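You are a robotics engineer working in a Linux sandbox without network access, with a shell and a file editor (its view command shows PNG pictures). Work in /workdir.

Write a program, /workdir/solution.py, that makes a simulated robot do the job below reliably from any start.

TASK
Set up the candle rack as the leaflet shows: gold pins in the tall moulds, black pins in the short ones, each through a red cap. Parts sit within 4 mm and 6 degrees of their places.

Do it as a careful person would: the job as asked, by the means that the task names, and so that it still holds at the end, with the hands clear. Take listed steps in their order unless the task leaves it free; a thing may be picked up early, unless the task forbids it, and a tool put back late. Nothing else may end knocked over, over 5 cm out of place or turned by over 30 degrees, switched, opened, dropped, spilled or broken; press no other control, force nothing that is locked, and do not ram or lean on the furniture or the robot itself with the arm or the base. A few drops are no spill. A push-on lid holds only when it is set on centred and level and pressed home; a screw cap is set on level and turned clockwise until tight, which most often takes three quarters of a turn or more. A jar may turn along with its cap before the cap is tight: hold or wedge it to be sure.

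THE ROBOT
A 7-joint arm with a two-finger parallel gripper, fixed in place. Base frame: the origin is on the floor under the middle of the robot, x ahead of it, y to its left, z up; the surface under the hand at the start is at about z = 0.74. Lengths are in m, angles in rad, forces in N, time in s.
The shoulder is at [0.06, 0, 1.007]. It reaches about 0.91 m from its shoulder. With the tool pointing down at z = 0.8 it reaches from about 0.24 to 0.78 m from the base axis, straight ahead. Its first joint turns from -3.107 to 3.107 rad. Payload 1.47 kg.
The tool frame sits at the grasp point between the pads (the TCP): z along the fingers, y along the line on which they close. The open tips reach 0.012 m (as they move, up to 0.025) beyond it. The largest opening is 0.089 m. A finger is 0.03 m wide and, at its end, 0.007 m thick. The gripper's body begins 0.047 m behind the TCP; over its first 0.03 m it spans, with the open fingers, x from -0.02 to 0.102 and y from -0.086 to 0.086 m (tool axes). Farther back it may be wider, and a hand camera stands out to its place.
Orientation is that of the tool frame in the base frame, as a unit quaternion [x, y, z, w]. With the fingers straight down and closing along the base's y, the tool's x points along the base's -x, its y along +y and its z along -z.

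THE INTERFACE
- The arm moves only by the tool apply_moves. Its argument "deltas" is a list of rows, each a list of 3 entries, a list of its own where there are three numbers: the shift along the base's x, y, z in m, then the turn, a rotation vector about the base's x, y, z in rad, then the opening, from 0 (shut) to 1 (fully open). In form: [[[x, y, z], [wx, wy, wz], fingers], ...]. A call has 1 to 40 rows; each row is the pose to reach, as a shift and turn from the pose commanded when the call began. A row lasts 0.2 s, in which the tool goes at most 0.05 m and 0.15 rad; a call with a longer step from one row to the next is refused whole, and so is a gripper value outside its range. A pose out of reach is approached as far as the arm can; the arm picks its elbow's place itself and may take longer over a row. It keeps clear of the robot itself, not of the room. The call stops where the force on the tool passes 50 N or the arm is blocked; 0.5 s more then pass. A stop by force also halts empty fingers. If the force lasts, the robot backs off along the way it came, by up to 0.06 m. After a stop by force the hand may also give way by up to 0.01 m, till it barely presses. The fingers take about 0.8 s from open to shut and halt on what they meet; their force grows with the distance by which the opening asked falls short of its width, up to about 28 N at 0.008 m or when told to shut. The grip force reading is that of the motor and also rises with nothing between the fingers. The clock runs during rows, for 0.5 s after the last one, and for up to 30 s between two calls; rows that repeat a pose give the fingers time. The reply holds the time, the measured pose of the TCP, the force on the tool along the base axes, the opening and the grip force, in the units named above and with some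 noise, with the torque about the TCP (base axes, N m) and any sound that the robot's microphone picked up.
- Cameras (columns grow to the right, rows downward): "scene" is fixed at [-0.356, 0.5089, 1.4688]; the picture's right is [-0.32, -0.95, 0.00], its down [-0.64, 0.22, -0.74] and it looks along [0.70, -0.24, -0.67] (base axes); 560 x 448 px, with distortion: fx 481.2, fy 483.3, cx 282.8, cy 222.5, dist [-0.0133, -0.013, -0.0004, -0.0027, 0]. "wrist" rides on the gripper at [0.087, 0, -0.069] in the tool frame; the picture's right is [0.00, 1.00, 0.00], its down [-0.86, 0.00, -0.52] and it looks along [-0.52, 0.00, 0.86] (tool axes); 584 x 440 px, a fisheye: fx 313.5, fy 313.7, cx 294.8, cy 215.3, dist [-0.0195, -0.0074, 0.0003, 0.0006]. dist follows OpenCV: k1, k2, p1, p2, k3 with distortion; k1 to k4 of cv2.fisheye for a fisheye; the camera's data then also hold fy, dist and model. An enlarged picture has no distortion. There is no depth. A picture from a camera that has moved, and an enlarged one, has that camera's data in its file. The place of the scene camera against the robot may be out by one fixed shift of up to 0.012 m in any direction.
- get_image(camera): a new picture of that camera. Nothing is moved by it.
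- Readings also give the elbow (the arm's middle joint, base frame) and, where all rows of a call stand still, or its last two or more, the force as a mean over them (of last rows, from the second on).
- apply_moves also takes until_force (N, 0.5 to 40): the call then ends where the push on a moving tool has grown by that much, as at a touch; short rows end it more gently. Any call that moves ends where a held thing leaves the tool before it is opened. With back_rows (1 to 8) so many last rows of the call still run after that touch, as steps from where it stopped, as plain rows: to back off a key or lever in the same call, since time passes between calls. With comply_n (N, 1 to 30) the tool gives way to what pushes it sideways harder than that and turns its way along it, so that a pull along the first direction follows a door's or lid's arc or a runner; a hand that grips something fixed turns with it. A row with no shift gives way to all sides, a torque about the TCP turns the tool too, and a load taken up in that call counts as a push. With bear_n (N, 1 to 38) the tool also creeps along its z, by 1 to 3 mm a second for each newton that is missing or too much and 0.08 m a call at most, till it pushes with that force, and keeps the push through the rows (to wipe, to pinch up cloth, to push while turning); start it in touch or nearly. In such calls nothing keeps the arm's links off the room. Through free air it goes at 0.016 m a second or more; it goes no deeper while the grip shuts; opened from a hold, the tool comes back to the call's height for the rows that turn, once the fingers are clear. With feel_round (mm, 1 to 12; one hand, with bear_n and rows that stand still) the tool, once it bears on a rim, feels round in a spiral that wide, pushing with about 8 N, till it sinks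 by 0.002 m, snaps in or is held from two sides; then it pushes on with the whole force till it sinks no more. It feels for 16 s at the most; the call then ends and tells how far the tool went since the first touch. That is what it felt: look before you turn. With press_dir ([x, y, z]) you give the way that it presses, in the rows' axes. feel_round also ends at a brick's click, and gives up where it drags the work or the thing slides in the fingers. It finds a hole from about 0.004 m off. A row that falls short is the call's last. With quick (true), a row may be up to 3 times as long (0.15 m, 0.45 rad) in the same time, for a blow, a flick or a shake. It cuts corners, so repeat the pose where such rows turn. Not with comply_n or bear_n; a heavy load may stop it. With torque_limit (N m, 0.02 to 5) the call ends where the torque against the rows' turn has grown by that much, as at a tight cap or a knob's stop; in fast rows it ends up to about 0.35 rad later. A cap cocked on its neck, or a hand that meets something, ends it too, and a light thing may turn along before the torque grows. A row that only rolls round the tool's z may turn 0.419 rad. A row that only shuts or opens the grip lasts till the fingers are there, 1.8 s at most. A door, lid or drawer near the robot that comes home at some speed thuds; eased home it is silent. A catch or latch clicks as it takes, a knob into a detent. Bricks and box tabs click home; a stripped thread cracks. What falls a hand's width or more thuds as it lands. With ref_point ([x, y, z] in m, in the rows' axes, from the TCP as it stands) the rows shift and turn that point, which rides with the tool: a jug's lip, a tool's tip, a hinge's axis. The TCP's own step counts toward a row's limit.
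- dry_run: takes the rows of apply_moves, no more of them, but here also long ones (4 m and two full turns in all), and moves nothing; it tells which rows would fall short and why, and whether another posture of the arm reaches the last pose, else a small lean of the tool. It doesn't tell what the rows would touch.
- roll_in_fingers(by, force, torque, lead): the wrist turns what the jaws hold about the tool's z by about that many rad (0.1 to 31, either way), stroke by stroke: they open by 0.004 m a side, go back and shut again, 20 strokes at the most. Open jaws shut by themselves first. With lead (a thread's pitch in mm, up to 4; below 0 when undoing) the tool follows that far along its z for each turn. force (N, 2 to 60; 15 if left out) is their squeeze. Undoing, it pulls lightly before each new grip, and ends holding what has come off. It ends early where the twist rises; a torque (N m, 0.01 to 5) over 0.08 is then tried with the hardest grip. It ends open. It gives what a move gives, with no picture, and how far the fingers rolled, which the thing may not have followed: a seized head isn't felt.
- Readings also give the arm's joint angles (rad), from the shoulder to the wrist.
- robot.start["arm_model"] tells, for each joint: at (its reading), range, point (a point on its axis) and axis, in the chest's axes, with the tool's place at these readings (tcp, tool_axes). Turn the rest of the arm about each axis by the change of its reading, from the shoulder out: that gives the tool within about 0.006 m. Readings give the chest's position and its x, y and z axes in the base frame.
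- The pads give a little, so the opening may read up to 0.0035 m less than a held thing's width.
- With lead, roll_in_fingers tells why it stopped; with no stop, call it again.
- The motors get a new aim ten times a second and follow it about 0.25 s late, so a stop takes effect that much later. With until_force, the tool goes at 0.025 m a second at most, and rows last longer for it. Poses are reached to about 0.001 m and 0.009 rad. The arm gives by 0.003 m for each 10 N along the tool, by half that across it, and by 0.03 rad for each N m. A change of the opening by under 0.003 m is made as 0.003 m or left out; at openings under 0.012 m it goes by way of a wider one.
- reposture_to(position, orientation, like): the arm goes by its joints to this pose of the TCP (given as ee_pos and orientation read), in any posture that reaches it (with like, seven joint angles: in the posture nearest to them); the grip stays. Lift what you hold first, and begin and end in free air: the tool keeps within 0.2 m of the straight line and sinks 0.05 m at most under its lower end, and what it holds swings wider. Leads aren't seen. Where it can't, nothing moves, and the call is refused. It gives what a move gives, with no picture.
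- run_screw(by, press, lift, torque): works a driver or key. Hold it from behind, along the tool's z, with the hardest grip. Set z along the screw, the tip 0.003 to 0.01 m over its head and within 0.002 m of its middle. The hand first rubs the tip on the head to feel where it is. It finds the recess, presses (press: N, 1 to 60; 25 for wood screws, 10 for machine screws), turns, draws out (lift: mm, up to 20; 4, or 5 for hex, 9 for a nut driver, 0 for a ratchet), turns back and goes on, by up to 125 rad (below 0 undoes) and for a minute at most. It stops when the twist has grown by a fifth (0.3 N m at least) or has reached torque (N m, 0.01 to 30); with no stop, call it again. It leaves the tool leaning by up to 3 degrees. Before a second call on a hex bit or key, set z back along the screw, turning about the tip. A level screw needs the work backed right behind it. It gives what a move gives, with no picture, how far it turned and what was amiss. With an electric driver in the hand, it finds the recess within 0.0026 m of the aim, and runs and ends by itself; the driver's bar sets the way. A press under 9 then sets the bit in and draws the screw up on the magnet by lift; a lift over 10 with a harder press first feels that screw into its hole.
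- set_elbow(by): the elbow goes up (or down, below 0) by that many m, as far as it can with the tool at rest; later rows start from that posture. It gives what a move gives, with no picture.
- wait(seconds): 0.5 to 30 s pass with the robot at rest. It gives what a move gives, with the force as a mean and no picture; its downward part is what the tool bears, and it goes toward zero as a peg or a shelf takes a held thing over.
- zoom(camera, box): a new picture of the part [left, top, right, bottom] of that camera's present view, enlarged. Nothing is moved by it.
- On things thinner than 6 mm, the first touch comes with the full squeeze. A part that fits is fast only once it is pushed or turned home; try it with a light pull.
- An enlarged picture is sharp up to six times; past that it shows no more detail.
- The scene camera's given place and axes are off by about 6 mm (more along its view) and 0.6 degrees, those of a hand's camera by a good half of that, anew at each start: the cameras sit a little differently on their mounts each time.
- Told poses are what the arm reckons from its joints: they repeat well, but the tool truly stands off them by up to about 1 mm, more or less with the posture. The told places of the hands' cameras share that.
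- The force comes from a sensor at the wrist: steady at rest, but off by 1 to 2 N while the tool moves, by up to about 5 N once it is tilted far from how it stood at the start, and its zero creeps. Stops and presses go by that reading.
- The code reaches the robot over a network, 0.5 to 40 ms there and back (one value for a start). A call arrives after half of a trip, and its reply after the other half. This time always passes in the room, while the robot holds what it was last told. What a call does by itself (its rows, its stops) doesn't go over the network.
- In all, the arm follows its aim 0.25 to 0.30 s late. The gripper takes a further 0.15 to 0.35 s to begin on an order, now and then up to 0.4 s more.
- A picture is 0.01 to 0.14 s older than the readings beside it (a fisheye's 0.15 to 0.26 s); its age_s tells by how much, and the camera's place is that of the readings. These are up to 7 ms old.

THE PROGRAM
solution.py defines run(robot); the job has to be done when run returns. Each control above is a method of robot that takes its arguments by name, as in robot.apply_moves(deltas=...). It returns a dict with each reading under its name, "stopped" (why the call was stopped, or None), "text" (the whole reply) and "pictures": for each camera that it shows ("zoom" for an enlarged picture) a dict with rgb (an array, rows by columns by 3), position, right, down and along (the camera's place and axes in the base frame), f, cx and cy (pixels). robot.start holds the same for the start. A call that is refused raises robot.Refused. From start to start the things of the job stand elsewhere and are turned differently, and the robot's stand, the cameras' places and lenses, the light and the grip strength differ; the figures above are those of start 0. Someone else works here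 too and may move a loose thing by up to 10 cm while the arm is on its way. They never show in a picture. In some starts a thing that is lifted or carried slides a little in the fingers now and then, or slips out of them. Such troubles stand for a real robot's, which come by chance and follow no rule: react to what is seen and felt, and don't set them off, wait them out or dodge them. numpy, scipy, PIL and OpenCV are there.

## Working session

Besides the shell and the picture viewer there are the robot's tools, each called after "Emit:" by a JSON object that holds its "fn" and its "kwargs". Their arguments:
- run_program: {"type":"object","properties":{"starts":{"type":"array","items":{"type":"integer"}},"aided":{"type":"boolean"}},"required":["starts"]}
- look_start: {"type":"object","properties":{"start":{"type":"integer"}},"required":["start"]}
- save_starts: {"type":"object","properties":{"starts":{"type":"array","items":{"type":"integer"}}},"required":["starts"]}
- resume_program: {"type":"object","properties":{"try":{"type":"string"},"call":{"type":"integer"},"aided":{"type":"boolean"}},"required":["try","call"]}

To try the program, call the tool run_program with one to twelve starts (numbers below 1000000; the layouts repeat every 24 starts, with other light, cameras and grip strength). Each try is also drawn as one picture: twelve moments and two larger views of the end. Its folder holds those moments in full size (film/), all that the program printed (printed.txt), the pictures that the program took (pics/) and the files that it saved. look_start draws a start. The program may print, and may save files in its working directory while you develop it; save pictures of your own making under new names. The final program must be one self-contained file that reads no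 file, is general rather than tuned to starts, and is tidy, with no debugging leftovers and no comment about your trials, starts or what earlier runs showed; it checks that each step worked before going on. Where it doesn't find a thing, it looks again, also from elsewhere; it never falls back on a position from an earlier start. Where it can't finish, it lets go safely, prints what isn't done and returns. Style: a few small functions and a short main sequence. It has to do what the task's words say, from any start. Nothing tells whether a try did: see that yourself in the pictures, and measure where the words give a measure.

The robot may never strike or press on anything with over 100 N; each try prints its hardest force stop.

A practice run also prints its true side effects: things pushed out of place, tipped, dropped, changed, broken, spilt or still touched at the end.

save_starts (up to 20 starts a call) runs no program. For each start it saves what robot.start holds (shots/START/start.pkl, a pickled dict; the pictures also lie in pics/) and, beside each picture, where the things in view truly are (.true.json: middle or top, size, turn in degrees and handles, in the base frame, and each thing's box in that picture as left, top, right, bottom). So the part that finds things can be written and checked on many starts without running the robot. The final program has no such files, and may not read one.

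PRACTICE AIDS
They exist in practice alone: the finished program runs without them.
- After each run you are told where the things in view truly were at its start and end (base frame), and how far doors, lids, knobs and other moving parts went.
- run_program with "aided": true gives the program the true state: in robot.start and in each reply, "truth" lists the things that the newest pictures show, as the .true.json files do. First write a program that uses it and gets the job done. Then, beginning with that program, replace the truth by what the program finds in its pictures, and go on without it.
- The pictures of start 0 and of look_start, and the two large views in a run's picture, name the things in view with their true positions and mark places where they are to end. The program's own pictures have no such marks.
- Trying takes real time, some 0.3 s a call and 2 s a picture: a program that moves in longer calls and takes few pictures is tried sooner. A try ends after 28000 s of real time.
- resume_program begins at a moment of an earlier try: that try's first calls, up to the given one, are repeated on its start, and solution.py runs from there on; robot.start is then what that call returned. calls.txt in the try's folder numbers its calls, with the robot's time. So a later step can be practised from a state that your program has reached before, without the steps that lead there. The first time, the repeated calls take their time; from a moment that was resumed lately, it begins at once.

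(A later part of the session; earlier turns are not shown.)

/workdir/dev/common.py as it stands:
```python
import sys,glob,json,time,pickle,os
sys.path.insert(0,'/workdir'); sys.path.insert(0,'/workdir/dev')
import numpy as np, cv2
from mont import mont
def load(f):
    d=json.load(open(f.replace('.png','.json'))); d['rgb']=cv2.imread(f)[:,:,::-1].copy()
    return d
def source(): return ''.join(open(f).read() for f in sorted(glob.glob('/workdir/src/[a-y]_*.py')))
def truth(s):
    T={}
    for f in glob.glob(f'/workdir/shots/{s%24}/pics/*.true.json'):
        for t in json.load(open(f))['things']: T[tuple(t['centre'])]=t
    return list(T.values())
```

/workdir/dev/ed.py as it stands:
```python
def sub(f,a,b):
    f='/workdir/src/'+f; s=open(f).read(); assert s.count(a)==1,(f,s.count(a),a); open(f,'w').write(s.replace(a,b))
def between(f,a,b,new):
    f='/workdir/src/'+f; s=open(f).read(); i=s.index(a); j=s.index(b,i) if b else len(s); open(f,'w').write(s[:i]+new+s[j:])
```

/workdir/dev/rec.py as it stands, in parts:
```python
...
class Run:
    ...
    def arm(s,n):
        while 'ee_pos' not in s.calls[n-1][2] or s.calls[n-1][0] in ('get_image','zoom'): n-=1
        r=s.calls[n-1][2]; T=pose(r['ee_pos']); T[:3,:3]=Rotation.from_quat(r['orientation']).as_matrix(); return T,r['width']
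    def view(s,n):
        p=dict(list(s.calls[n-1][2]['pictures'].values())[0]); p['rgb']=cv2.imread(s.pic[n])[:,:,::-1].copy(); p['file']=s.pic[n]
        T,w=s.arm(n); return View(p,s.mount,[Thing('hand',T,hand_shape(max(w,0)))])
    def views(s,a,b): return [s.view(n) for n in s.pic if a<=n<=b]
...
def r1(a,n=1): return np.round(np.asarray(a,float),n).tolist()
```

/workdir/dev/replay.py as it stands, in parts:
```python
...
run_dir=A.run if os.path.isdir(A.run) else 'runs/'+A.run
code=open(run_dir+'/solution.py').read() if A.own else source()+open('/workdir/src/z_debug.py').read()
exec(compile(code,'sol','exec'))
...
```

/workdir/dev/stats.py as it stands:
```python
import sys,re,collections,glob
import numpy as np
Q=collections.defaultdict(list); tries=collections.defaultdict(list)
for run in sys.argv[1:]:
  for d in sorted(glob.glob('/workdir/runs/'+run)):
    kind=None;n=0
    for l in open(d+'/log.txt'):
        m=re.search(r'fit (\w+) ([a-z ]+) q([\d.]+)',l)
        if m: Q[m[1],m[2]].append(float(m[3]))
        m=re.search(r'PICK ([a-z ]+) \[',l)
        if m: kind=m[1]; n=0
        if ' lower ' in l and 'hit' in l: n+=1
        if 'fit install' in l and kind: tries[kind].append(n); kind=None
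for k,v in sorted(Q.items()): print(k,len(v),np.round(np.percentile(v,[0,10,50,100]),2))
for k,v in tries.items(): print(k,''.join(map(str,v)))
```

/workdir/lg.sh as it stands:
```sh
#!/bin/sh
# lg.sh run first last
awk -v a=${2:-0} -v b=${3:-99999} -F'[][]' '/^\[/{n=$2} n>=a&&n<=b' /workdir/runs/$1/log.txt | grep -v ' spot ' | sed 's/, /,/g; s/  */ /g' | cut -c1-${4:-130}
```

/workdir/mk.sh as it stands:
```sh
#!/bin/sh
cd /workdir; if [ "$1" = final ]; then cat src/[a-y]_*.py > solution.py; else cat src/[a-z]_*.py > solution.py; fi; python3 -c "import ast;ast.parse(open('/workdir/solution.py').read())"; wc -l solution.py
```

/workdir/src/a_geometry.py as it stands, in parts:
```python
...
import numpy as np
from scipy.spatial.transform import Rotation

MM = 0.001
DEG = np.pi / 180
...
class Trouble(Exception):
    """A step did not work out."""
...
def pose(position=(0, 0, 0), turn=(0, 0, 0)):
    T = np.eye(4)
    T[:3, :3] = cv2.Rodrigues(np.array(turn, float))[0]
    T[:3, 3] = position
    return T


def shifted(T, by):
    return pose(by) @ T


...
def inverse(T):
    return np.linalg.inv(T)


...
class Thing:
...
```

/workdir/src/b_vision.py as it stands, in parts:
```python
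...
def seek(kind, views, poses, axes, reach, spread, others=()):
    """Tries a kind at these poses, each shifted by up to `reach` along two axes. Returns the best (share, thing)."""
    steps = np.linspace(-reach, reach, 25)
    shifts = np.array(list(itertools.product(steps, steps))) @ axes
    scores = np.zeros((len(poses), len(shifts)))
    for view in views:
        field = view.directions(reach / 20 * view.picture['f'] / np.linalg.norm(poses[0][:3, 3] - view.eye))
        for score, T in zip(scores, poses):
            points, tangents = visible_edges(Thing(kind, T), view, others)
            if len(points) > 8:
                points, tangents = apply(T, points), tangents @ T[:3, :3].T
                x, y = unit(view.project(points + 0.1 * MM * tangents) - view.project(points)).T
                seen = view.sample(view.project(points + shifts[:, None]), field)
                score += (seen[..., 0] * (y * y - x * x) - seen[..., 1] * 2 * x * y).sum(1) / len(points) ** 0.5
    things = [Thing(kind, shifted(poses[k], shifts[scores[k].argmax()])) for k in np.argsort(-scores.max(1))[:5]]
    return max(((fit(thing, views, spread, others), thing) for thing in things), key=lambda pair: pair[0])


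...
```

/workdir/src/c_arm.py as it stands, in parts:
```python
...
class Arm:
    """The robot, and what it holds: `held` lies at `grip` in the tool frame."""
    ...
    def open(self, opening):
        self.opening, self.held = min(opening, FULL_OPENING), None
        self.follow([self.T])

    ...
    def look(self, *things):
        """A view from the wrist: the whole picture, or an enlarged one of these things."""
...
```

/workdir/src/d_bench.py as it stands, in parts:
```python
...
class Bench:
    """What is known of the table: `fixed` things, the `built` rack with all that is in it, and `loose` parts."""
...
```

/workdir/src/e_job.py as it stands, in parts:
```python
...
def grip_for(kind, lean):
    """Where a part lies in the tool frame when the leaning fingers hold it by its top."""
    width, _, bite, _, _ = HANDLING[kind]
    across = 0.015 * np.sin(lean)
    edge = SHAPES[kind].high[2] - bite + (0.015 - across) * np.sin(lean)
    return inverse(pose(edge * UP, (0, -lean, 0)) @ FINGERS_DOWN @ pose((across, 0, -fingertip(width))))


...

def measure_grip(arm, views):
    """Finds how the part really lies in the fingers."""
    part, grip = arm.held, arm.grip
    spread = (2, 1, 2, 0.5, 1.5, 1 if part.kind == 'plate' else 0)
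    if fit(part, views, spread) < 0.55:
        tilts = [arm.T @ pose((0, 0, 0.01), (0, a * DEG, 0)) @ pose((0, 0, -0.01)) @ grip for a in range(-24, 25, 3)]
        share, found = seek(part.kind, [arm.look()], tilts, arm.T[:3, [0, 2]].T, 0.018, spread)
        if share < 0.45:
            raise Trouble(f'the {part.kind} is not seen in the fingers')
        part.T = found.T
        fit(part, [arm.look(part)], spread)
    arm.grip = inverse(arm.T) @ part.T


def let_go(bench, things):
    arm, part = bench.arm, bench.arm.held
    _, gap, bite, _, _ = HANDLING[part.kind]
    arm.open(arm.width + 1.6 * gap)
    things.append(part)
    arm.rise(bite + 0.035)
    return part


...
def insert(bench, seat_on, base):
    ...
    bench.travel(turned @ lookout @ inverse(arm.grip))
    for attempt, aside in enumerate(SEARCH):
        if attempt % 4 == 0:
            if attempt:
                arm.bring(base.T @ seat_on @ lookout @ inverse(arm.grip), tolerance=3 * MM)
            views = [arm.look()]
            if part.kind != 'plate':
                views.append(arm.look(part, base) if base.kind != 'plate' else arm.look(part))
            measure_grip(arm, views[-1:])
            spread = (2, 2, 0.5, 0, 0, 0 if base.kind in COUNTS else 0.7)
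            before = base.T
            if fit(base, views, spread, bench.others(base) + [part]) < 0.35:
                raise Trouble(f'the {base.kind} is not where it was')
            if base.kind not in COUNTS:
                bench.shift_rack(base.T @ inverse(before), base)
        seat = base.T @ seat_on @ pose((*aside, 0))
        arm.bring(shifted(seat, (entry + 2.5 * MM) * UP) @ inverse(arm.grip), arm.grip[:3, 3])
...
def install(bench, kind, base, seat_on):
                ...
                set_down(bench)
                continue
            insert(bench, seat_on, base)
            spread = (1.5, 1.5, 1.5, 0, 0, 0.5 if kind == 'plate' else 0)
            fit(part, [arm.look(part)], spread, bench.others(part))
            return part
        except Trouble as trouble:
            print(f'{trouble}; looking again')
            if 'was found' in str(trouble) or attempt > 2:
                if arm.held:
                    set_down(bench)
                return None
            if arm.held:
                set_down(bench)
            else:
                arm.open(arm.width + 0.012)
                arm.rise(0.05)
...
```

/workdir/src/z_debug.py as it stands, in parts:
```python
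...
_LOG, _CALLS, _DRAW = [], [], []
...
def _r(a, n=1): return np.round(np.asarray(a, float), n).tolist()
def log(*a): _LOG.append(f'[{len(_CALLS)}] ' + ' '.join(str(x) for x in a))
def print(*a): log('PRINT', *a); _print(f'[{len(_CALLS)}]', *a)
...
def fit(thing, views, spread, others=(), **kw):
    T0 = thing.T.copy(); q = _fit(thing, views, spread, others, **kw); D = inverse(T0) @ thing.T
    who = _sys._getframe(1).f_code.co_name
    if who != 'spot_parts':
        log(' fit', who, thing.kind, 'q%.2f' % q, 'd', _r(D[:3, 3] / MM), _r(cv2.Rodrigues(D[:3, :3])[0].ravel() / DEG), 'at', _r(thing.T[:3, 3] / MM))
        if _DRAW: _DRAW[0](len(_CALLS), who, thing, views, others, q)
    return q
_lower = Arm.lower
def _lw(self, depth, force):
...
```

View /workdir/m.png

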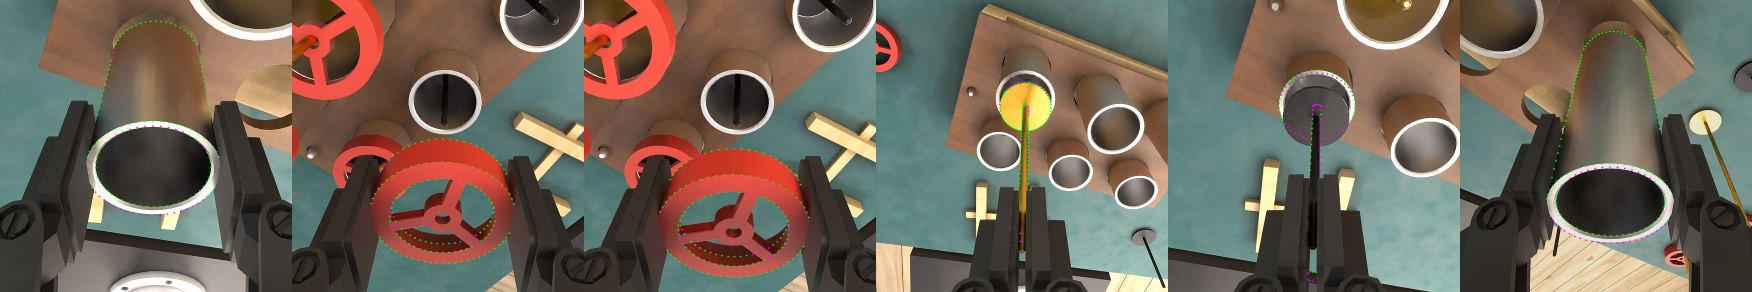

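```bash
cd /workdir/dev; python3 - <<'E'
from ed import *
sub('b_vision.py','''    things = [Thing(kind, shifted(poses[k], shifts[scores[k].argmax()])) for k in np.argsort(-scores.max(1))[:5]]
''','''    peaks = scores * (scores == maximum_filter(scores.reshape(-1, 25, 25), (1, 3, 3)).reshape(scores.shape))
    best = zip(*np.unravel_index(np.argsort(-peaks, axis=None)[:8], peaks.shape))
    things = [Thing(kind, shifted(poses[k], shifts[n])) for k, n in best]
''')
sub('a_geometry.py','from scipy.spatial','from scipy.ndimage import maximum_filter\nfrom scipy.spatial')
E
cat > t6.py <<'E'
from rec import *
import re
rng=np.random.default_rng(0)
for name in ['012_start3','012_start0','012_start2','012_start6']:
  R=Run(name); lean=0
  for l in open(R.dir+'/log.txt'):
    m=re.search(r'held twist \S+ lean (\S+)',l)
    if m: lean=float(m[1])
    m=re.match(r'\[(\d+)\]\s+fit measure_grip ([a-z ]+) q(\S+) .* at (.*)',l)
    if not m or float(m[3])<.5 or ('pin' not in m[2] and rng.random()>.25): continue
    n,kind=int(m[1]),m[2]; at=np.array(eval(m[4]))*MM
    v=R.view(n); T,w=R.arm(n); G=T@grip_for(kind,lean*DEG); out=[]
    for dz in (-10,0,10):
        q,f=seek(kind,[v],[shifted(G,dz*MM*T[:3,2])],T[:3,[0,2]].T,0.015,(2,1,2,.5,1.5,0))
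        out.append('%.2f %s'%(q,r1((f.T[:3,3]-at)@T[:3,:3]/MM)))
    print(n,kind,m[3],*out)
E
python3 t6.py
```

```text
79 tall mould 0.72 0.71 [0.0, 0.1, 0.1] 0.71 [0.0, 0.1, 0.1] 0.71 [0.0, 0.1, 0.1]
101 tall mould 0.73 0.72 [-0.0, 0.2, 0.1] 0.72 [-0.0, 0.2, 0.1] 0.72 [-0.0, 0.2, 0.1]
206 gold pin 0.80 0.80 [0.1, 0.2, -0.2] 0.80 [0.1, 0.2, -0.2] 0.80 [0.1, 0.2, -0.2]
223 gold pin 0.79 0.77 [0.0, 0.2, -0.0] 0.77 [0.0, 0.2, -0.0] 0.77 [0.0, 0.2, -0.0]
271 black pin 0.95 0.93 [-0.1, 0.1, 0.2] 0.93 [-0.1, 0.1, 0.2] 0.93 [-0.1, 0.1, 0.2]
287 black pin 0.93 0.94 [0.1, 0.2, -0.1] 0.94 [0.1, 0.2, -0.1] 0.92 [-0.7, 0.2, 1.2]
306 black pin 0.87 0.88 [-0.7, 0.2, 1.3] 0.88 [-0.7, 0.2, 1.3] 0.88 [-0.7, 0.2, 1.3]
460 cap 0.88 0.90 [-0.1, 0.2, 0.1] 0.90 [-0.1, 0.2, 0.1] 0.90 [-0.1, 0.2, 0.1]
40 plate 0.95 0.90 [-0.1, 0.3, 0.6] 0.90 [-0.1, 0.3, 0.6] 0.90 [-0.1, 0.3, 0.6]
77 tall mould 0.77 0.75 [-0.0, 0.2, 0.6] 0.75 [-0.0, 0.2, 0.6] 0.75 [-0.0, 0.2, 0.6]
229 gold pin 0.57 0.78 [-0.3, 0.1, 1.3] 0.76 [-0.9, 0.1, 2.5] 0.78 [-0.3, 0.1, 1.3]
250 gold pin 0.74 0.70 [0.2, 0.0, 0.2] 0.70 [0.2, 0.0, 0.2] 0.71 [-0.1, 0.0, 0.7]
267 gold pin 0.70 0.82 [0.1, 0.2, 0.4] 0.82 [0.1, 0.2, 0.4] 0.82 [0.1, 0.2, 0.4]
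283 black pin 0.73 0.87 [-0.4, 0.2, 1.5] 0.87 [-0.4, 0.2, 1.5] 0.87 [-0.4, 0.2, 1.5]
300 black pin 0.73 0.90 [-0.5, 0.2, 1.6] 0.90 [-0.5, 0.2, 1.6] 0.90 [-0.5, 0.2, 1.6]
319 black pin 0.71 0.75 [-1.1, 0.1, 2.4] 0.75 [-1.1, 0.1, 2.4] 0.75 [-1.1, 0.1, 2.4]
340 cap 0.87 0.87 [-0.0, 0.3, 0.6] 0.87 [-0.0, 0.3, 0.6] 0.87 [-0.0, 0.3, 0.6]
362 cap 0.86 0.85 [-0.1, 0.3, 0.5] 0.85 [-0.1, 0.3, 0.5] 0.85 [-0.1, 0.3, 0.5]
157 short mould 0.77 0.77 [-0.2, -0.1, -0.1] 0.77 [-0.2, -0.1, -0.1] 0.77 [-0.2, -0.1, -0.1]
173 gold pin 0.70 0.71 [0.2, -0.1, -0.7] 0.71 [0.2, -0.1, -0.7] 0.71 [0.2, -0.1, -0.7]
191 gold pin 0.75 0.78 [-0.3, -0.2, 0.3] 0.78 [-0.3, -0.2, 0.3] 0.78 [-0.3, -0.2, 0.3]
219 gold pin 0.64 0.64 [0.7, -0.1, -1.7] 0.64 [0.7, -0.1, -1.7] 0.66 [0.3, -0.1, -0.8]
241 black pin 0.75 0.83 [-0.9, -0.1, 1.4] 0.83 [-0.9, -0.1, 1.4] 0.83 [-0.9, -0.1, 1.4]
257 black pin 0.75 0.75 [0.0, -0.1, -0.3] 0.75 [0.0, -0.1, -0.3] 0.75 [0.0, -0.1, -0.3]
278 black pin 0.71 0.70 [0.3, -0.1, -0.7] 0.70 [0.3, -0.1, -0.7] 0.70 [0.3, -0.1, -0.7]
178 gold pin 0.78 0.78 [-0.8, 0.3, 1.4] 0.78 [-0.8, 0.3, 1.4] 0.78 [-0.8, 0.3, 1.4]
199 gold pin 0.78 0.78 [-0.2, 0.3, 0.1] 0.78 [-0.2, 0.3, 0.1] 0.78 [-0.2, 0.3, 0.1]
220 gold pin 0.73 0.74 [0.2, 0.2, -0.7] 0.74 [0.2, 0.2, -0.7] 0.74 [0.2, 0.2, -0.7]
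241 black pin 0.96 0.61 [2.0, 0.1, -3.2] 0.90 [0.1, 0.2, -0.5] 0.90 [0.1, 0.2, -0.5]
262 black pin 0.90 0.90 [-1.0, 0.3, 1.5] 0.90 [-1.0, 0.3, 1.5] 0.90 [-1.0, 0.3, 1.5]
283 black pin 0.87 0.89 [-0.2, 0.2, 0.1] 0.89 [-0.2, 0.2, 0.1] 0.89 [-0.2, 0.2, 0.1]
302 cap 0.88 0.87 [-0.4, 0.3, 0.1] 0.87 [-0.4, 0.3, 0.1] 0.87 [-0.4, 0.3, 0.1]
336 cap 0.91 0.90 [-0.4, 0.3, 0.2] 0.90 [-0.4, 0.3, 0.2] 0.90 [-0.4, 0.3, 0.2]
398 cap 0.88 0.89 [-0.4, 0.3, 0.1] 0.89 [-0.4, 0.3, 0.1] 0.89 [-0.4, 0.3, 0.1]
```

```bash
cd /workdir/dev; python3 - <<'E'
from ed import *
between('e_job.py','def measure_grip','def let_go','''def measure_grip(arm, view):
    """Finds how the part really lies in the fingers."""
    part, axes = arm.held, arm.T[:3, [0, 2]].T
    spread = np.array([2, 1, 2, 0.5, 1.5, part.kind == 'plate'])
    share, found = seek(part.kind, [view], [part.T], axes, 0.015, spread)
    if share < 0.55:
        pads = arm.T @ pose((0, 0, 0.01))
        tilts = [pads @ pose(turn=(0, a * DEG, 0)) @ inverse(pads) @ part.T for a in range(-24, 25, 3)]
        share, found = seek(part.kind, [view, arm.look()], tilts, axes, 0.02, spread)
    if share < 0.45:
        raise Trouble(f'the {part.kind} is not seen in the fingers')
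    if np.linalg.norm(found.T[:3, 3] - part.T[:3, 3]) < 4 * MM:
        fit(part, [view], spread * [1, 1, 0, 1, 1, 1])
    else:
        part.T = found.T
    arm.grip = inverse(arm.T) @ part.T


''')
sub('e_job.py','measure_grip(arm, views[-1:])','measure_grip(arm, views[-1])')
sub('e_job.py',"or attempt > 2:","or attempt > 3:")
sub('z_debug.py',"if who != 'spot_parts':","if who not in ('spot_parts', '<genexpr>'):")
sub('z_debug.py',"_lower = Arm.lower","""_seek = seek
def seek(kind, views, poses, axes, reach, spread, others=()):
    q, f = _seek(kind, views, poses, axes, reach, spread, others); D = inverse(poses[len(poses) // 2]) @ f.T; who = _sys._getframe(1).f_code.co_name
    log(' seek', who, kind, 'q%.2f' % q, len(poses), 'd', _r(D[:3, 3] / MM), _r(cv2.Rodrigues(D[:3, :3])[0].ravel() / DEG), 'at', _r(f.T[:3, 3] / MM))
    if _DRAW: _DRAW[0](len(_CALLS), 'seek ' + who, f, views, others, q)
    return q, f
_cal = Bench.calibrate
def _cl(self):
    r = _cal(self)
    if not _DRAW: np.save('mount.npy', self.arm.mount)
    return r
Bench.calibrate = _cl
_lower = Arm.lower""")
E
cd ..; ./mk.sh
```

```text
953 solution.py
```

Emit:
{"fn": "run_program", "kwargs": {"starts": [1,4,5,7,8,9,10,11]}}

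```text
start 1: the program ran to its end; ended at 962 s after 406 calls; force stops 0; side effects: none; picture: runs/013_start1/film.png
truly, at the start (base frame, m): candle rack middle [0.579, 0.32, 0.775], turned 140.0 degrees; hole plate middle [0.379, 0.171, 0.758], turned -44.0 degrees; tall candle mould middle [0.407, 0.458, 0.795], turned -113.0 degrees; long wick pin middle [0.506, 0.028, 0.805], turned 79.0 degrees; centring cap middle [0.042, 0.48, 0.746], turned -72.0 degrees; tall candle mould middle [0.397, 0.62, 0.795], turned -113.0 degrees; long wick pin middle [0.738, 0.015, 0.805], turned -103.0 degrees; centring cap middle [0.191, 0.418, 0.746], turned 125.0 degrees; tall candle mould middle [0.186, 0.574, 0.795], turned 98.0 degrees; long wick pin middle [0.757, 0.084, 0.805], turned 144.0 degrees; centring cap middle [0.134, 0.357, 0.746], turned -39.0 degrees; short candle mould middle [0.458, 0.54, 0.776], turned 29.0 degrees; short wick pin middle [0.516, 0.197, 0.786], turned -108.0 degrees; centring cap middle [0.63, -0.042, 0.746], turned -43.0 degrees; short candle mould middle [0.245, 0.632, 0.776], turned 83.0 degrees; short wick pin middle [0.817, -0.068, 0.786], turned 129.0 degrees
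truly, at the end (base frame, m): candle rack middle [0.579, 0.32, 0.775], turned 140.0 degrees; hole plate middle [0.579, 0.32, 0.799], turned -40.0 degrees; tall candle mould middle [0.547, 0.396, 0.82], turned -126.0 degrees; long wick pin middle [0.548, 0.397, 0.834], turned 114.0 degrees; centring cap middle [0.66, 0.3, 0.872], turned -168.0 degrees; tall candle mould middle [0.66, 0.301, 0.82], turned -178.0 degrees; long wick pin middle [0.605, 0.349, 0.834], turned -72.0 degrees; centring cap middle [0.604, 0.349, 0.872], turned 41.0 degrees; tall candle mould middle [0.604, 0.349, 0.82], turned 23.0 degrees; long wick pin middle [0.661, 0.301, 0.834], turned 164.0 degrees; centring cap middle [0.547, 0.396, 0.872], turned -124.0 degrees; short candle mould middle [0.613, 0.244, 0.801], turned -1.0 degrees; short wick pin middle [0.557, 0.293, 0.815], turned -100.0 degrees; centring cap middle [0.556, 0.293, 0.834], turned -23.0 degrees; short candle mould middle [0.556, 0.292, 0.801], turned 40.0 degrees; short wick pin middle [0.612, 0.245, 0.815], turned 157.0 degrees
calls 406 real 555

start 4: the program ran to its end; ended at 936 s after 395 calls; force stops 0; side effects: none; picture: runs/013_start4/film.png
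truly, at the start (base frame, m): candle rack middle [0.56, 0.045, 0.775], turned -93.0 degrees; hole plate middle [0.379, 0.075, 0.758], turned -92.0 degrees; tall candle mould middle [0.67, 0.271, 0.795], turned 25.0 degrees; long wick pin middle [0.687, -0.349, 0.805], turned 34.0 degrees; centring cap middle [0.362, 0.282, 0.746], turned 139.0 degrees; tall candle mould middle [0.694, 0.154, 0.795], turned 105.0 degrees; long wick pin middle [0.5, -0.234, 0.805], turned -55.0 degrees; centring cap middle [0.463, 0.249, 0.746], turned -179.0 degrees; tall candle mould middle [0.344, 0.526, 0.795], turned 142.0 degrees; long wick pin middle [0.331, -0.111, 0.805], turned -65.0 degrees; centring cap middle [0.374, 0.386, 0.746], turned 75.0 degrees; short candle mould middle [0.584, 0.256, 0.776], turned 136.0 degrees; short wick pin middle [0.704, -0.195, 0.786], turned 158.0 degrees; centring cap middle [0.326, -0.199, 0.746], turned 4.0 degrees; short candle mould middle [0.525, 0.436, 0.776], turned 154.0 degrees; short wick pin middle [0.6, -0.17, 0.786], turned -165.0 degrees
truly, at the end (base frame, m): candle rack middle [0.561, 0.045, 0.775], turned -93.0 degrees; hole plate middle [0.561, 0.046, 0.799], turned -93.0 degrees; tall candle mould middle [0.594, -0.031, 0.82], turned -46.0 degrees; long wick pin middle [0.594, -0.03, 0.834], turned 59.0 degrees; centring cap middle [0.594, -0.031, 0.872], turned 48.0 degrees; tall candle mould middle [0.599, 0.045, 0.82], turned 141.0 degrees; long wick pin middle [0.6, 0.045, 0.834], turned -24.0 degrees; centring cap middle [0.525, 0.048, 0.834], turned -145.0 degrees; tall candle mould middle [0.604, 0.118, 0.82], turned 92.0 degrees; long wick pin middle [0.604, 0.118, 0.834], turned -30.0 degrees; centring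 cap middle [0.52, -0.026, 0.834], turned -24.0 degrees; short candle mould middle [0.53, 0.122, 0.801], turned 125.0 degrees; short wick pin middle [0.521, -0.026, 0.815], turned 171.0 degrees; centring cap middle [0.604, 0.118, 0.872], turned 68.0 degrees; short candle mould middle [0.525, 0.048, 0.801], turned 117.0 degrees; short wick pin middle [0.525, 0.048, 0.815], turned -141.0 degrees
calls 395 real 548

start 5: the program ran to its end; ended at 1071 s after 446 calls; force stops 0; side effects: none; picture: runs/013_start5/film.png
truly, at the start (base frame, m): candle rack middle [0.555, -0.221, 0.775], turned -119.0 degrees; hole plate middle [0.333, -0.208, 0.758], turned -92.0 degrees; tall candle mould middle [0.42, -0.025, 0.795], turned -163.0 degrees; long wick pin middle [0.39, -0.494, 0.805], turned -54.0 degrees; centring cap middle [0.612, 0.016, 0.746], turned 156.0 degrees; tall candle mould middle [0.451, 0.199, 0.795], turned 16.0 degrees; long wick pin middle [0.379, -0.408, 0.805], turned 32.0 degrees; centring cap middle [0.519, 0.029, 0.746], turned -19.0 degrees; tall candle mould middle [0.587, 0.193, 0.795], turned -71.0 degrees; long wick pin middle [0.544, -0.556, 0.805], turned -128.0 degrees; centring cap middle [0.293, 0.186, 0.746], turned 25.0 degrees; short candle mould middle [0.304, 0.045, 0.776], turned 139.0 degrees; short wick pin middle [0.365, -0.612, 0.786], turned 123.0 degrees; centring cap middle [0.444, -0.678, 0.746], turned 113.0 degrees; short candle mould middle [0.652, 0.105, 0.776], turned 64.0 degrees; short wick pin middle [0.633, -0.425, 0.786], turned -60.0 degrees
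truly, at the end (base frame, m): candle rack middle [0.555, -0.221, 0.775], turned -119.0 degrees; hole plate middle [0.556, -0.222, 0.799], turned 61.0 degrees; tall candle mould middle [0.359, 0.031, 0.762], turned 26.0 degrees; long wick pin middle [0.589, -0.239, 0.834], turned -21.0 degrees; centring cap middle [0.523, -0.204, 0.834], turned 176.0 degrees; tall candle mould middle [0.624, -0.175, 0.82], turned -28.0 degrees; long wick pin middle [0.624, -0.176, 0.834], turned 63.0 degrees; centring cap middle [0.589, -0.239, 0.872], turned -2.0 degrees; tall candle mould middle [0.589, -0.239, 0.82], turned -70.0 degrees; long wick pin middle [0.544, -0.556, 0.805], turned -128.0 degrees; centring cap middle [0.624, -0.175, 0.872], turned 0.0 degrees; short candle mould middle [0.559, -0.139, 0.801], turned 112.0 degrees; centring cap middle [0.444, -0.678, 0.746], turned 113.0 degrees; short candle mould middle [0.489, -0.269, 0.801], turned 24.0 degrees; short wick pin middle [0.523, -0.204, 0.815], turned -62.0 degrees; centring cap middle [0.489, -0.269, 0.834], turned -115.0 degrees
[58] the tall mould slipped out of the fingers; looking again
[114] no tall mould was found; looking again
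[184] the gold pin slipped out of the fingers; looking again
[346] the black pin slipped out of the fingers; looking again
calls 446 real 614

start 7: the program ran to its end; ended at 920 s after 382 calls; force stops 0; side effects: none; picture: runs/013_start7/film.png
truly, at the start (base frame, m): candle rack middle [0.581, 0.012, 0.775], turned 88.0 degrees; hole plate middle [0.381, -0.04, 0.758], turned -90.0 degrees; tall candle mould middle [0.497, 0.187, 0.795], turned -74.0 degrees; long wick pin middle [0.588, -0.447, 0.805], turned -19.0 degrees; centring cap middle [0.402, 0.237, 0.746], turned -122.0 degrees; tall candle mould middle [0.401, 0.146, 0.795], turned -167.0 degrees; long wick pin middle [0.411, -0.227, 0.805], turned -37.0 degrees; centring cap middle [0.541, 0.266, 0.746], turned 101.0 degrees; tall candle mould middle [0.613, 0.199, 0.795], turned -13.0 degrees; long wick pin middle [0.701, -0.155, 0.805], turned -28.0 degrees; centring cap middle [0.414, 0.34, 0.746], turned 175.0 degrees; short candle mould middle [0.608, 0.347, 0.776], turned 33.0 degrees; short wick pin middle [0.405, -0.526, 0.786], turned -133.0 degrees; centring cap middle [0.304, -0.236, 0.746], turned 129.0 degrees; short candle mould middle [0.515, 0.376, 0.776], turned 33.0 degrees; short wick pin middle [0.4, -0.308, 0.786], turned 55.0 degrees
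truly, at the end (base frame, m): candle rack middle [0.581, 0.012, 0.775], turned 88.0 degrees; hole plate middle [0.582, 0.012, 0.799], turned 88.0 degrees; tall candle mould middle [0.618, 0.012, 0.82], turned -51.0 degrees; long wick pin middle [0.617, -0.064, 0.834], turned 14.0 degrees; centring cap middle [0.619, 0.012, 0.872], turned -111.0 degrees; tall candle mould middle [0.623, 0.085, 0.82], turned 177.0 degrees; long wick pin middle [0.623, 0.085, 0.834], turned 5.0 degrees; centring cap middle [0.546, 0.014, 0.834], turned 74.0 degrees; tall candle mould middle [0.617, -0.064, 0.82], turned -84.0 degrees; long wick pin middle [0.619, 0.012, 0.834], turned -13.0 degrees; centring cap middle [0.616, -0.064, 0.872], turned 80.0 degrees; short candle mould middle [0.546, 0.014, 0.801], turned 3.0 degrees; short wick pin middle [0.544, -0.06, 0.815], turned -82.0 degrees; centring cap middle [0.623, 0.084, 0.872], turned -148.0 degrees; short candle mould middle [0.549, 0.087, 0.801], turned 3.0 degrees; short wick pin middle [0.549, 0.087, 0.815], turned 107.0 degrees
calls 382 real 534

start 8: the program ran to its end; ended at 1072 s after 440 calls; force stops 0; side effects: none; picture: runs/013_start8/film.png
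truly, at the start (base frame, m): candle rack middle [0.506, 0.293, 0.775], turned -45.0 degrees; hole plate middle [0.429, 0.144, 0.758], turned -44.0 degrees; tall candle mould middle [0.267, 0.402, 0.795], turned 145.0 degrees; long wick pin middle [0.618, 0.129, 0.805], turned -55.0 degrees; centring cap middle [0.176, 0.65, 0.746], turned 11.0 degrees; tall candle mould middle [0.383, 0.563, 0.795], turned 82.0 degrees; long wick pin middle [0.754, 0.177, 0.805], turned 90.0 degrees; centring cap middle [0.127, 0.369, 0.746], turned -134.0 degrees; tall candle mould middle [0.237, 0.31, 0.795], turned 79.0 degrees; long wick pin middle [0.739, -0.002, 0.805], turned -30.0 degrees; centring cap middle [0.106, 0.483, 0.746], turned 127.0 degrees; short candle mould middle [0.351, 0.388, 0.776], turned 130.0 degrees; short wick pin middle [0.714, -0.089, 0.786], turned 132.0 degrees; centring cap middle [0.577, 0.41, 0.746], turned 49.0 degrees; short candle mould middle [-0.004, 0.42, 0.776], turned -69.0 degrees; short wick pin middle [0.579, -0.102, 0.786], turned 93.0 degrees
truly, at the end (base frame, m): candle rack middle [0.506, 0.293, 0.775], turned -45.0 degrees; hole plate middle [0.506, 0.293, 0.799], turned -45.0 degrees; tall candle mould middle [0.533, 0.319, 0.82], turned 72.0 degrees; long wick pin middle [0.48, 0.372, 0.834], turned -27.0 degrees; centring cap middle [0.532, 0.215, 0.834], turned -59.0 degrees; tall candle mould middle [0.585, 0.267, 0.82], turned 19.0 degrees; long wick pin middle [0.586, 0.267, 0.834], turned 102.0 degrees; centring cap middle [0.479, 0.372, 0.872], turned -127.0 degrees; tall candle mould middle [0.48, 0.372, 0.82], turned 61.0 degrees; long wick pin middle [0.533, 0.32, 0.834], turned 4.0 degrees; centring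 cap middle [0.533, 0.319, 0.872], turned 32.0 degrees; short candle mould middle [0.48, 0.268, 0.801], turned 48.0 degrees; short wick pin middle [0.481, 0.268, 0.815], turned 173.0 degrees; centring cap middle [0.48, 0.268, 0.834], turned 13.0 degrees; short candle mould middle [0.428, 0.32, 0.801], turned -119.0 degrees; short wick pin middle [0.428, 0.321, 0.815], turned 143.0 degrees
[109] the fingers did not get the short mould; looking again
[246] the black pin slipped out of the fingers; looking again
calls 440 real 627

start 9: the program ran to its end; ended at 923 s after 379 calls; force stops 0; side effects: none; picture: runs/013_start9/film.png
truly, at the start (base frame, m): candle rack middle [0.456, -0.139, 0.775], turned -92.0 degrees; hole plate middle [0.279, -0.086, 0.758], turned -94.0 degrees; tall candle mould middle [0.606, 0.134, 0.795], turned 118.0 degrees; long wick pin middle [0.214, -0.378, 0.805], turned 16.0 degrees; centring cap middle [0.386, 0.117, 0.746], turned 160.0 degrees; tall candle mould middle [0.474, 0.165, 0.795], turned 46.0 degrees; long wick pin middle [0.435, -0.546, 0.805], turned 5.0 degrees; centring cap middle [0.361, 0.343, 0.746], turned -174.0 degrees; tall candle mould middle [0.526, 0.247, 0.795], turned -27.0 degrees; long wick pin middle [0.43, -0.377, 0.805], turned 3.0 degrees; centring cap middle [0.257, 0.23, 0.746], turned 39.0 degrees; short candle mould middle [0.224, 0.347, 0.776], turned -65.0 degrees; short wick pin middle [0.448, -0.432, 0.786], turned -96.0 degrees; centring cap middle [0.323, -0.322, 0.746], turned -141.0 degrees; short candle mould middle [0.501, 0.077, 0.776], turned 55.0 degrees; short wick pin middle [0.26, -0.62, 0.786], turned 164.0 degrees
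truly, at the end (base frame, m): candle rack middle [0.456, -0.139, 0.775], turned -92.0 degrees; hole plate middle [0.456, -0.139, 0.799], turned -92.0 degrees; tall candle mould middle [0.491, -0.215, 0.82], turned 45.0 degrees; long wick pin middle [0.496, -0.067, 0.834], turned 73.0 degrees; centring cap middle [0.494, -0.141, 0.872], turned 92.0 degrees; tall candle mould middle [0.497, -0.067, 0.82], turned 16.0 degrees; long wick pin middle [0.491, -0.215, 0.834], turned 33.0 degrees; centring cap middle [0.424, -0.064, 0.834], turned 112.0 degrees; tall candle mould middle [0.494, -0.141, 0.82], turned -103.0 degrees; long wick pin middle [0.494, -0.142, 0.834], turned 32.0 degrees; centring cap middle [0.496, -0.066, 0.872], turned -64.0 degrees; short candle mould middle [0.42, -0.138, 0.801], turned -148.0 degrees; short wick pin middle [0.424, -0.063, 0.815], turned -58.0 degrees; centring cap middle [0.491, -0.215, 0.872], turned -133.0 degrees; short candle mould middle [0.417, -0.212, 0.801], turned 15.0 degrees; short wick pin middle [0.417, -0.212, 0.815], turned -155.0 degrees
calls 379 real 539

start 10: the program ran to its end; ended at 886 s after 358 calls; force stops 0; side effects: none; picture: runs/013_start10/film.png
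truly, at the start (base frame, m): candle rack middle [0.515, 0.334, 0.775], turned -46.0 degrees; hole plate middle [0.383, 0.194, 0.758], turned -36.0 degrees; tall candle mould middle [0.11, 0.329, 0.795], turned 179.0 degrees; long wick pin middle [0.701, 0.208, 0.805], turned 0.0 degrees; centring cap middle [0.255, 0.5, 0.746], turned 85.0 degrees; tall candle mould middle [0.021, 0.442, 0.795], turned -176.0 degrees; long wick pin middle [0.581, 0.109, 0.805], turned 10.0 degrees; centring cap middle [0.352, 0.465, 0.746], turned 36.0 degrees; tall candle mould middle [0.182, 0.374, 0.795], turned 117.0 degrees; long wick pin middle [0.707, -0.019, 0.805], turned 156.0 degrees; centring cap middle [0.209, 0.6, 0.746], turned 104.0 degrees; short candle mould middle [0.2, 0.27, 0.776], turned -56.0 degrees; short wick pin middle [0.673, -0.106, 0.786], turned -44.0 degrees; centring cap middle [0.742, -0.138, 0.746], turned -33.0 degrees; short candle mould middle [0.297, 0.374, 0.776], turned 124.0 degrees; short wick pin middle [0.839, -0.022, 0.786], turned -112.0 degrees
truly, at the end (base frame, m): candle rack middle [0.515, 0.334, 0.775], turned -46.0 degrees; hole plate middle [0.515, 0.334, 0.799], turned -46.0 degrees; tall candle mould middle [0.202, 0.325, 0.762], turned 87.0 degrees; long wick pin middle [0.701, 0.208, 0.805], turned 0.0 degrees; centring cap middle [0.491, 0.414, 0.872], turned 15.0 degrees; tall candle mould middle [0.542, 0.359, 0.82], turned 81.0 degrees; long wick pin middle [0.492, 0.414, 0.834], turned 42.0 degrees; centring cap middle [0.542, 0.359, 0.872], turned -60.0 degrees; tall candle mould middle [0.491, 0.414, 0.82], turned 88.0 degrees; long wick pin middle [0.543, 0.359, 0.834], turned -162.0 degrees; centring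 cap middle [0.438, 0.363, 0.834], turned 102.0 degrees; short candle mould middle [0.438, 0.362, 0.801], turned -76.0 degrees; short wick pin middle [0.489, 0.309, 0.815], turned 1.0 degrees; centring cap middle [0.54, 0.255, 0.834], turned -53.0 degrees; short candle mould middle [0.489, 0.309, 0.801], turned 101.0 degrees; short wick pin middle [0.541, 0.255, 0.815], turned -82.0 degrees
[54] the tall mould slipped out of the fingers; looking again
[106] no tall mould was found; looking again
calls 358 real 494

start 11: the program ran to its end; ended at 1179 s after 489 calls; force stops 0; side effects: none; picture: runs/013_start11/film.png
truly, at the start (base frame, m): candle rack middle [0.503, 0.361, 0.775], turned -62.0 degrees; hole plate middle [0.317, 0.238, 0.758], turned -47.0 degrees; tall candle mould middle [0.385, 0.552, 0.795], turned -134.0 degrees; long wick pin middle [0.612, -0.044, 0.805], turned -52.0 degrees; centring cap middle [0.295, 0.462, 0.746], turned 95.0 degrees; tall candle mould middle [0.242, 0.404, 0.795], turned 39.0 degrees; long wick pin middle [0.683, 0.025, 0.805], turned -127.0 degrees; centring cap middle [-0.012, 0.551, 0.746], turned 131.0 degrees; tall candle mould middle [0.107, 0.413, 0.795], turned 166.0 degrees; long wick pin middle [0.705, 0.105, 0.805], turned -122.0 degrees; centring cap middle [0.268, 0.623, 0.746], turned -79.0 degrees; short candle mould middle [0.218, 0.523, 0.776], turned -42.0 degrees; short wick pin middle [0.5, -0.028, 0.786], turned -180.0 degrees; centring cap middle [0.721, -0.047, 0.746], turned 145.0 degrees; short candle mould middle [0.145, 0.343, 0.776], turned 168.0 degrees; short wick pin middle [0.518, 0.125, 0.786], turned 119.0 degrees
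truly, at the end (base frame, m): candle rack middle [0.504, 0.358, 0.775], turned -61.0 degrees; hole plate middle [0.504, 0.357, 0.799], turned 118.0 degrees; tall candle mould middle [0.571, 0.31, 0.82], turned -115.0 degrees; long wick pin middle [0.502, 0.441, 0.834], turned -3.0 degrees; centring cap middle [0.502, 0.44, 0.872], turned 107.0 degrees; tall candle mould middle [0.536, 0.376, 0.82], turned 52.0 degrees; long wick pin middle [0.537, 0.376, 0.834], turned -91.0 degrees; centring cap middle [0.536, 0.376, 0.872], turned 117.0 degrees; tall candle mould middle [0.502, 0.44, 0.82], turned 124.0 degrees; long wick pin middle [0.572, 0.311, 0.834], turned -100.0 degrees; centring cap middle [0.471, 0.341, 0.834], turned -82.0 degrees; short candle mould middle [0.472, 0.34, 0.801], turned -76.0 degrees; short wick pin middle [0.436, 0.406, 0.815], turned -128.0 degrees; centring cap middle [0.507, 0.274, 0.834], turned 136.0 degrees; short candle mould middle [0.436, 0.405, 0.801], turned 143.0 degrees; short wick pin middle [0.472, 0.341, 0.815], turned 143.0 degrees
[91] the plate does not go in; looking again
[343] the black pin slipped out of the fingers; looking again
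calls 489 real 701
```

```bash
cd /workdir; python3 dev/stats.py '013_*'; for s in 1 4 5 7 8 9 10 11; do echo == $s; grep -E 'STOP|PRINT|SOUND' runs/013_start$s/log.txt | cut -c1-170; grep ' seek ' runs/013_start$s/log.txt | python3 -c "
import sys,re
for l in sys.stdin:
    m=re.search(r'q(\S+) (\d+) d (\[.*?\]) (\[.*?\])',l); d=eval(m[3]); r=eval(m[4])
    if max(map(abs,d))>3.5 or float(m[1])<.6 or max(map(abs,r))>3: print(l.strip()[:120])"; done
```

```text
('calibrate', 'plate') 16 [0.77 0.8  0.82 0.87]
('find_plate', 'plate') 5 [0.25 0.25 0.75 0.75]
('find_rack', 'rack') 8 [0.67 0.72 0.76 0.82]
('insert', 'plate') 46 [0.64 0.72 0.78 0.88]
('insert', 'rack') 10 [0.64 0.65 0.92 0.98]
('insert', 'short mould') 47 [0.64 0.71 0.79 0.94]
('insert', 'tall mould') 44 [0.64 0.69 0.79 0.94]
('install', 'black pin') 23 [0.51 0.51 0.58 0.76]
('install', 'cap') 46 [0.89 0.91 0.93 0.97]
('install', 'gold pin') 22 [0.56 0.58 0.66 0.74]
('install', 'plate') 8 [0.81 0.81 0.86 0.91]
('install', 'short mould') 24 [0.7  0.72 0.76 0.83]
('install', 'tall mould') 22 [0.69 0.73 0.77 0.84]
('measure_grip', 'black pin') 23 [0.68 0.7  0.82 0.95]
('measure_grip', 'cap') 46 [0.78 0.83 0.9  0.94]
('measure_grip', 'gold pin') 22 [0.58 0.66 0.72 0.84]
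('measure_grip', 'plate') 9 [0.36 0.38 0.89 0.94]
('measure_grip', 'short mould') 23 [0.47 0.5  0.59 0.76]
('measure_grip', 'tall mould') 20 [0.43 0.51 0.7  0.83]
('pick', 'black pin') 32 [0.67 0.77 0.82 0.87]
('pick', 'cap') 46 [0.92 0.93 0.94 0.96]
('pick', 'gold pin') 23 [0.52 0.58 0.65 0.81]
('pick', 'plate') 9 [0.92 0.93 0.93 0.96]
('pick', 'short mould') 25 [0.63 0.68 0.73 0.8 ]
('pick', 'tall mould') 24 [0.63 0.65 0.72 0.79]
plate 11111111
tall mould 1111111111111111111111
short mould 111111111113113111111111
gold pin 1111111111111111111111
black pin 11111111111111111111111
cap 1111111111111111111111111111111111111111111111
== 1
== 4
[58]  seek measure_grip tall mould q0.41 1 d [-1.5, 0.9, -0.3] [-0.0, -0.7, -0.0] at [598.9, 119.0, 816.8]
[147]  seek measure_grip short mould q0.58 1 d [-1.5, 1.0, 0.2] [-0.2, 0.7, 0.0] at [519.0, -22.5, 818.0]
== 5
[58] STOP stopped in row 9: the held thing left the tool; the commanded pose is now the measured one [0.4209, -0.0238, 0.9514]
[58] PRINT the tall mould slipped out of the fingers; looking again
[114] PRINT no tall mould was found; looking again
[184] STOP stopped in row 7: the held thing left the tool; the commanded pose is now the measured one [0.3798, -0.4075, 0.966]
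[184] PRINT the gold pin slipped out of the fingers; looking again
[346] STOP stopped in row 9: the held thing left the tool; the commanded pose is now the measured one [0.4674, -0.4359, 0.9583]
[346] PRINT the black pin slipped out of the fingers; looking again
[41]  seek measure_grip plate q0.92 1 d [1.0, 0.8, -6.9] [0.1, 0.2, 0.1] at [577.2, -180.1, 875.0]
[161]  seek measure_grip short mould q0.69 1 d [-1.5, 0.5, -4.0] [0.1, 0.6, 0.0] at [488.7, -267.6, 813.3]
== 7
== 8
[109] PRINT the fingers did not get the short mould; looking again
[246] STOP stopped in row 19: the held thing left the tool; the commanded pose is now the measured one [0.5811, -0.0282, 0.9864]
[246] PRINT the black pin slipped out of the fingers; looking again
[93]  seek measure_grip tall mould q0.57 1 d [-2.3, 0.4, -1.1] [-0.3, -0.6, -0.0] at [582.2, 267.6, 817.3]
== 9
== 10
[54] STOP stopped in row 12: the held thing left the tool; the commanded pose is now the measured one [0.1082, 0.3288, 0.9894]
[54] PRINT the tall mould slipped out of the fingers; looking again
[106] PRINT no tall mould was found; looking again
[83]  seek measure_grip tall mould q0.43 1 d [-1.3, 1.4, -1.7] [0.3, -0.8, 0.0] at [487.7, 412.5, 816.4]
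[84]  seek measure_grip tall mould q0.50 17 d [-1.2, 1.5, -1.8] [0.1, -1.0, -0.0] at [487.8, 412.7, 816.4]
== 11
[91] PRINT the plate does not go in; looking again
[343] STOP stopped in row 10: the held thing left the tool; the commanded pose is now the measured one [0.6384, 0.0668, 0.9658]
[343] PRINT the black pin slipped out of the fingers; looking again
[42]  seek measure_grip plate q0.87 1 d [0.2, 0.1, -3.6] [-0.1, 0.2, 0.4] at [480.9, 400.1, 878.6]
[71]  seek measure_grip plate q0.86 1 d [-0.3, -0.2, -3.7] [0.2, -0.8, 0.0] at [480.3, 400.4, 878.2]
[146]  seek measure_grip tall mould q0.77 1 d [-0.8, 0.3, -5.1] [-0.3, 0.7, 0.0] at [500.1, 439.8, 812.5]
[184]  seek measure_grip tall mould q0.85 1 d [-0.8, -0.0, -4.4] [0.3, 0.7, -0.0] at [571.2, 308.3, 813.5]
```

```bash
cd /workdir; ./lg.sh 013_start11 30 125 140 | grep -v bring; ./lg.sh 013_start8 102 112 140
```

```text
[30] fit calibrate plate q0.77 d [-0.1,9.3,-0.9] [0.0,0.0,1.1] at [317.3,237.9,753.1]
[30] fit calibrate plate q0.80 d [0.0,0.0,0.1] [0.0,0.0,0.0] at [317.3,237.9,753.2]
[30] fit find_rack rack q0.75 d [1.1,1.4,0.0] [0.0,0.0,-1.5] at [502.5,360.4,739.2]
[30] PICK plate [317.0,238.0,753.0] r 0.35 t None
[35] fit pick plate q0.93 d [0.3,0.5,-0.5] [0.0,0.0,-0.1] at [317.9,238.0,752.7]
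[38] lower 24.6 free moved [-0.1,0.3,-25.0] F [0.4,0.1,-0.3] w 0.0573
[39] shut w 0.0372 F [0.4,0.2,-0.1]
[39] held twist -89.0 lean 0.0 True
[42] seek measure_grip plate q0.87 1 d [0.2,0.1,-3.6] [-0.1,0.2,0.4] at [480.9,400.1,878.6]
[42] fit measure_grip plate q0.36 d [0.5,0.2,0.0] [0.0,3.0,0.3] at [480.7,400.3,882.3]
[42] fit insert rack q0.97 d [-0.6,-0.0,-0.4] [0.0,0.0,0.0] at [502.2,360.9,738.8]
[46] lower 22.9 hit moved [0.3,0.2,-12.3] F [-0.7,0.3,-0.3] w 0.0372
[54] lower 24.0 hit moved [1.1,-0.2,-12.9] F [-0.1,-0.8,-0.1] w 0.0372
[62] lower 23.5 hit moved [0.3,-0.0,-10.2] F [-0.6,1.7,-1.9] w 0.0372
[68] lower 23.2 hit moved [0.5,-0.2,-14.0] F [-0.4,0.2,0.5] w 0.0372
[71] seek measure_grip plate q0.86 1 d [-0.3,-0.2,-3.7] [0.2,-0.8,0.0] at [480.3,400.4,878.2]
[71] fit measure_grip plate q0.38 d [-0.1,-0.3,0.0] [0.1,2.0,0.1] at [480.3,400.6,881.8]
[71] fit insert rack q0.98 d [0.7,-0.4,-0.3] [0.0,0.0,0.1] at [502.2,360.1,738.5]
[73] lower 23.7 hit moved [0.8,0.5,-9.8] F [0.0,0.3,-0.4] w 0.0372
[76] lower 23.5 hit moved [-0.0,0.5,-9.4] F [-0.3,0.1,-0.4] w 0.0375
[84] lower 23.4 hit moved [0.1,0.5,-4.3] F [0.7,-0.9,-2.0] w 0.0375
[90] lower 24.1 hit moved [0.3,0.4,-7.2] F [-0.1,0.7,-1.8] w 0.0375
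[91] PRINT the plate does not go in; looking again
[94] lower 25.0 hit moved [0.4,0.4,-7.2] F [-0.1,0.4,-0.1] w 0.0375
[113] fit find_plate plate q0.75 d [-1.7,0.3,-0.0] [0.3,0.1,-1.7] at [317.2,238.8,753.2]
[113] fit find_plate plate q0.75 d [-1.7,0.3,14.0] [0.3,0.1,-1.7] at [317.2,238.8,753.2]
[113] fit find_plate plate q0.75 d [-1.7,0.3,-15.0] [0.3,0.1,-1.7] at [317.2,238.8,753.2]
[113] fit find_plate plate q0.25 d [1.2,2.0,0.7] [-0.2,-0.3,1.1] at [529.8,372.4,783.9]
[113] fit find_plate plate q0.26 d [-5.1,-3.9,-2.8] [0.3,0.2,-1.9] at [686.0,466.9,795.4]
[113] PICK plate [317.0,239.0,753.0] r 0.351 t None
[118] fit pick plate q0.93 d [0.6,0.6,-0.4] [0.0,0.0,-0.1] at [318.0,238.8,752.8]
[120] lower 24.0 free moved [0.1,-0.1,-23.9] F [-0.1,0.6,0.1] w 0.0567
[121] shut w 0.0372 F [0.0,0.3,0.1]
[121] held twist -89.0 lean 0.0 True
[124] seek measure_grip plate q0.84 1 d [0.5,-0.2,-0.1] [-0.0,0.3,0.5] at [480.7,399.7,881.1]
[124] fit measure_grip plate q0.83 d [0.6,-0.2,0.0] [-0.0,0.3,0.6] at [480.7,399.7,881.3]
[124] fit insert rack q0.89 d [1.9,-0.1,-0.3] [0.0,0.0,-0.1] at [503.0,358.4,738.2]
[106] fit pick short mould q0.80 d [0.2,-0.3,-0.1] [0.0,0.0,0.0] at [-3.6,419.9,739.4]
[107] bring 1 calls err [0.29,-0.44,-0.65] [-0.1,0.4,-0.4]
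[108] lower 32.7 free moved [0.3,-0.3,-32.5] F [0.5,-0.2,0.3] w 0.0584
[109] shut w 0.0 F [0.3,-0.2,0.2]
[109] PRINT the fingers did not get the short mould; looking again
```

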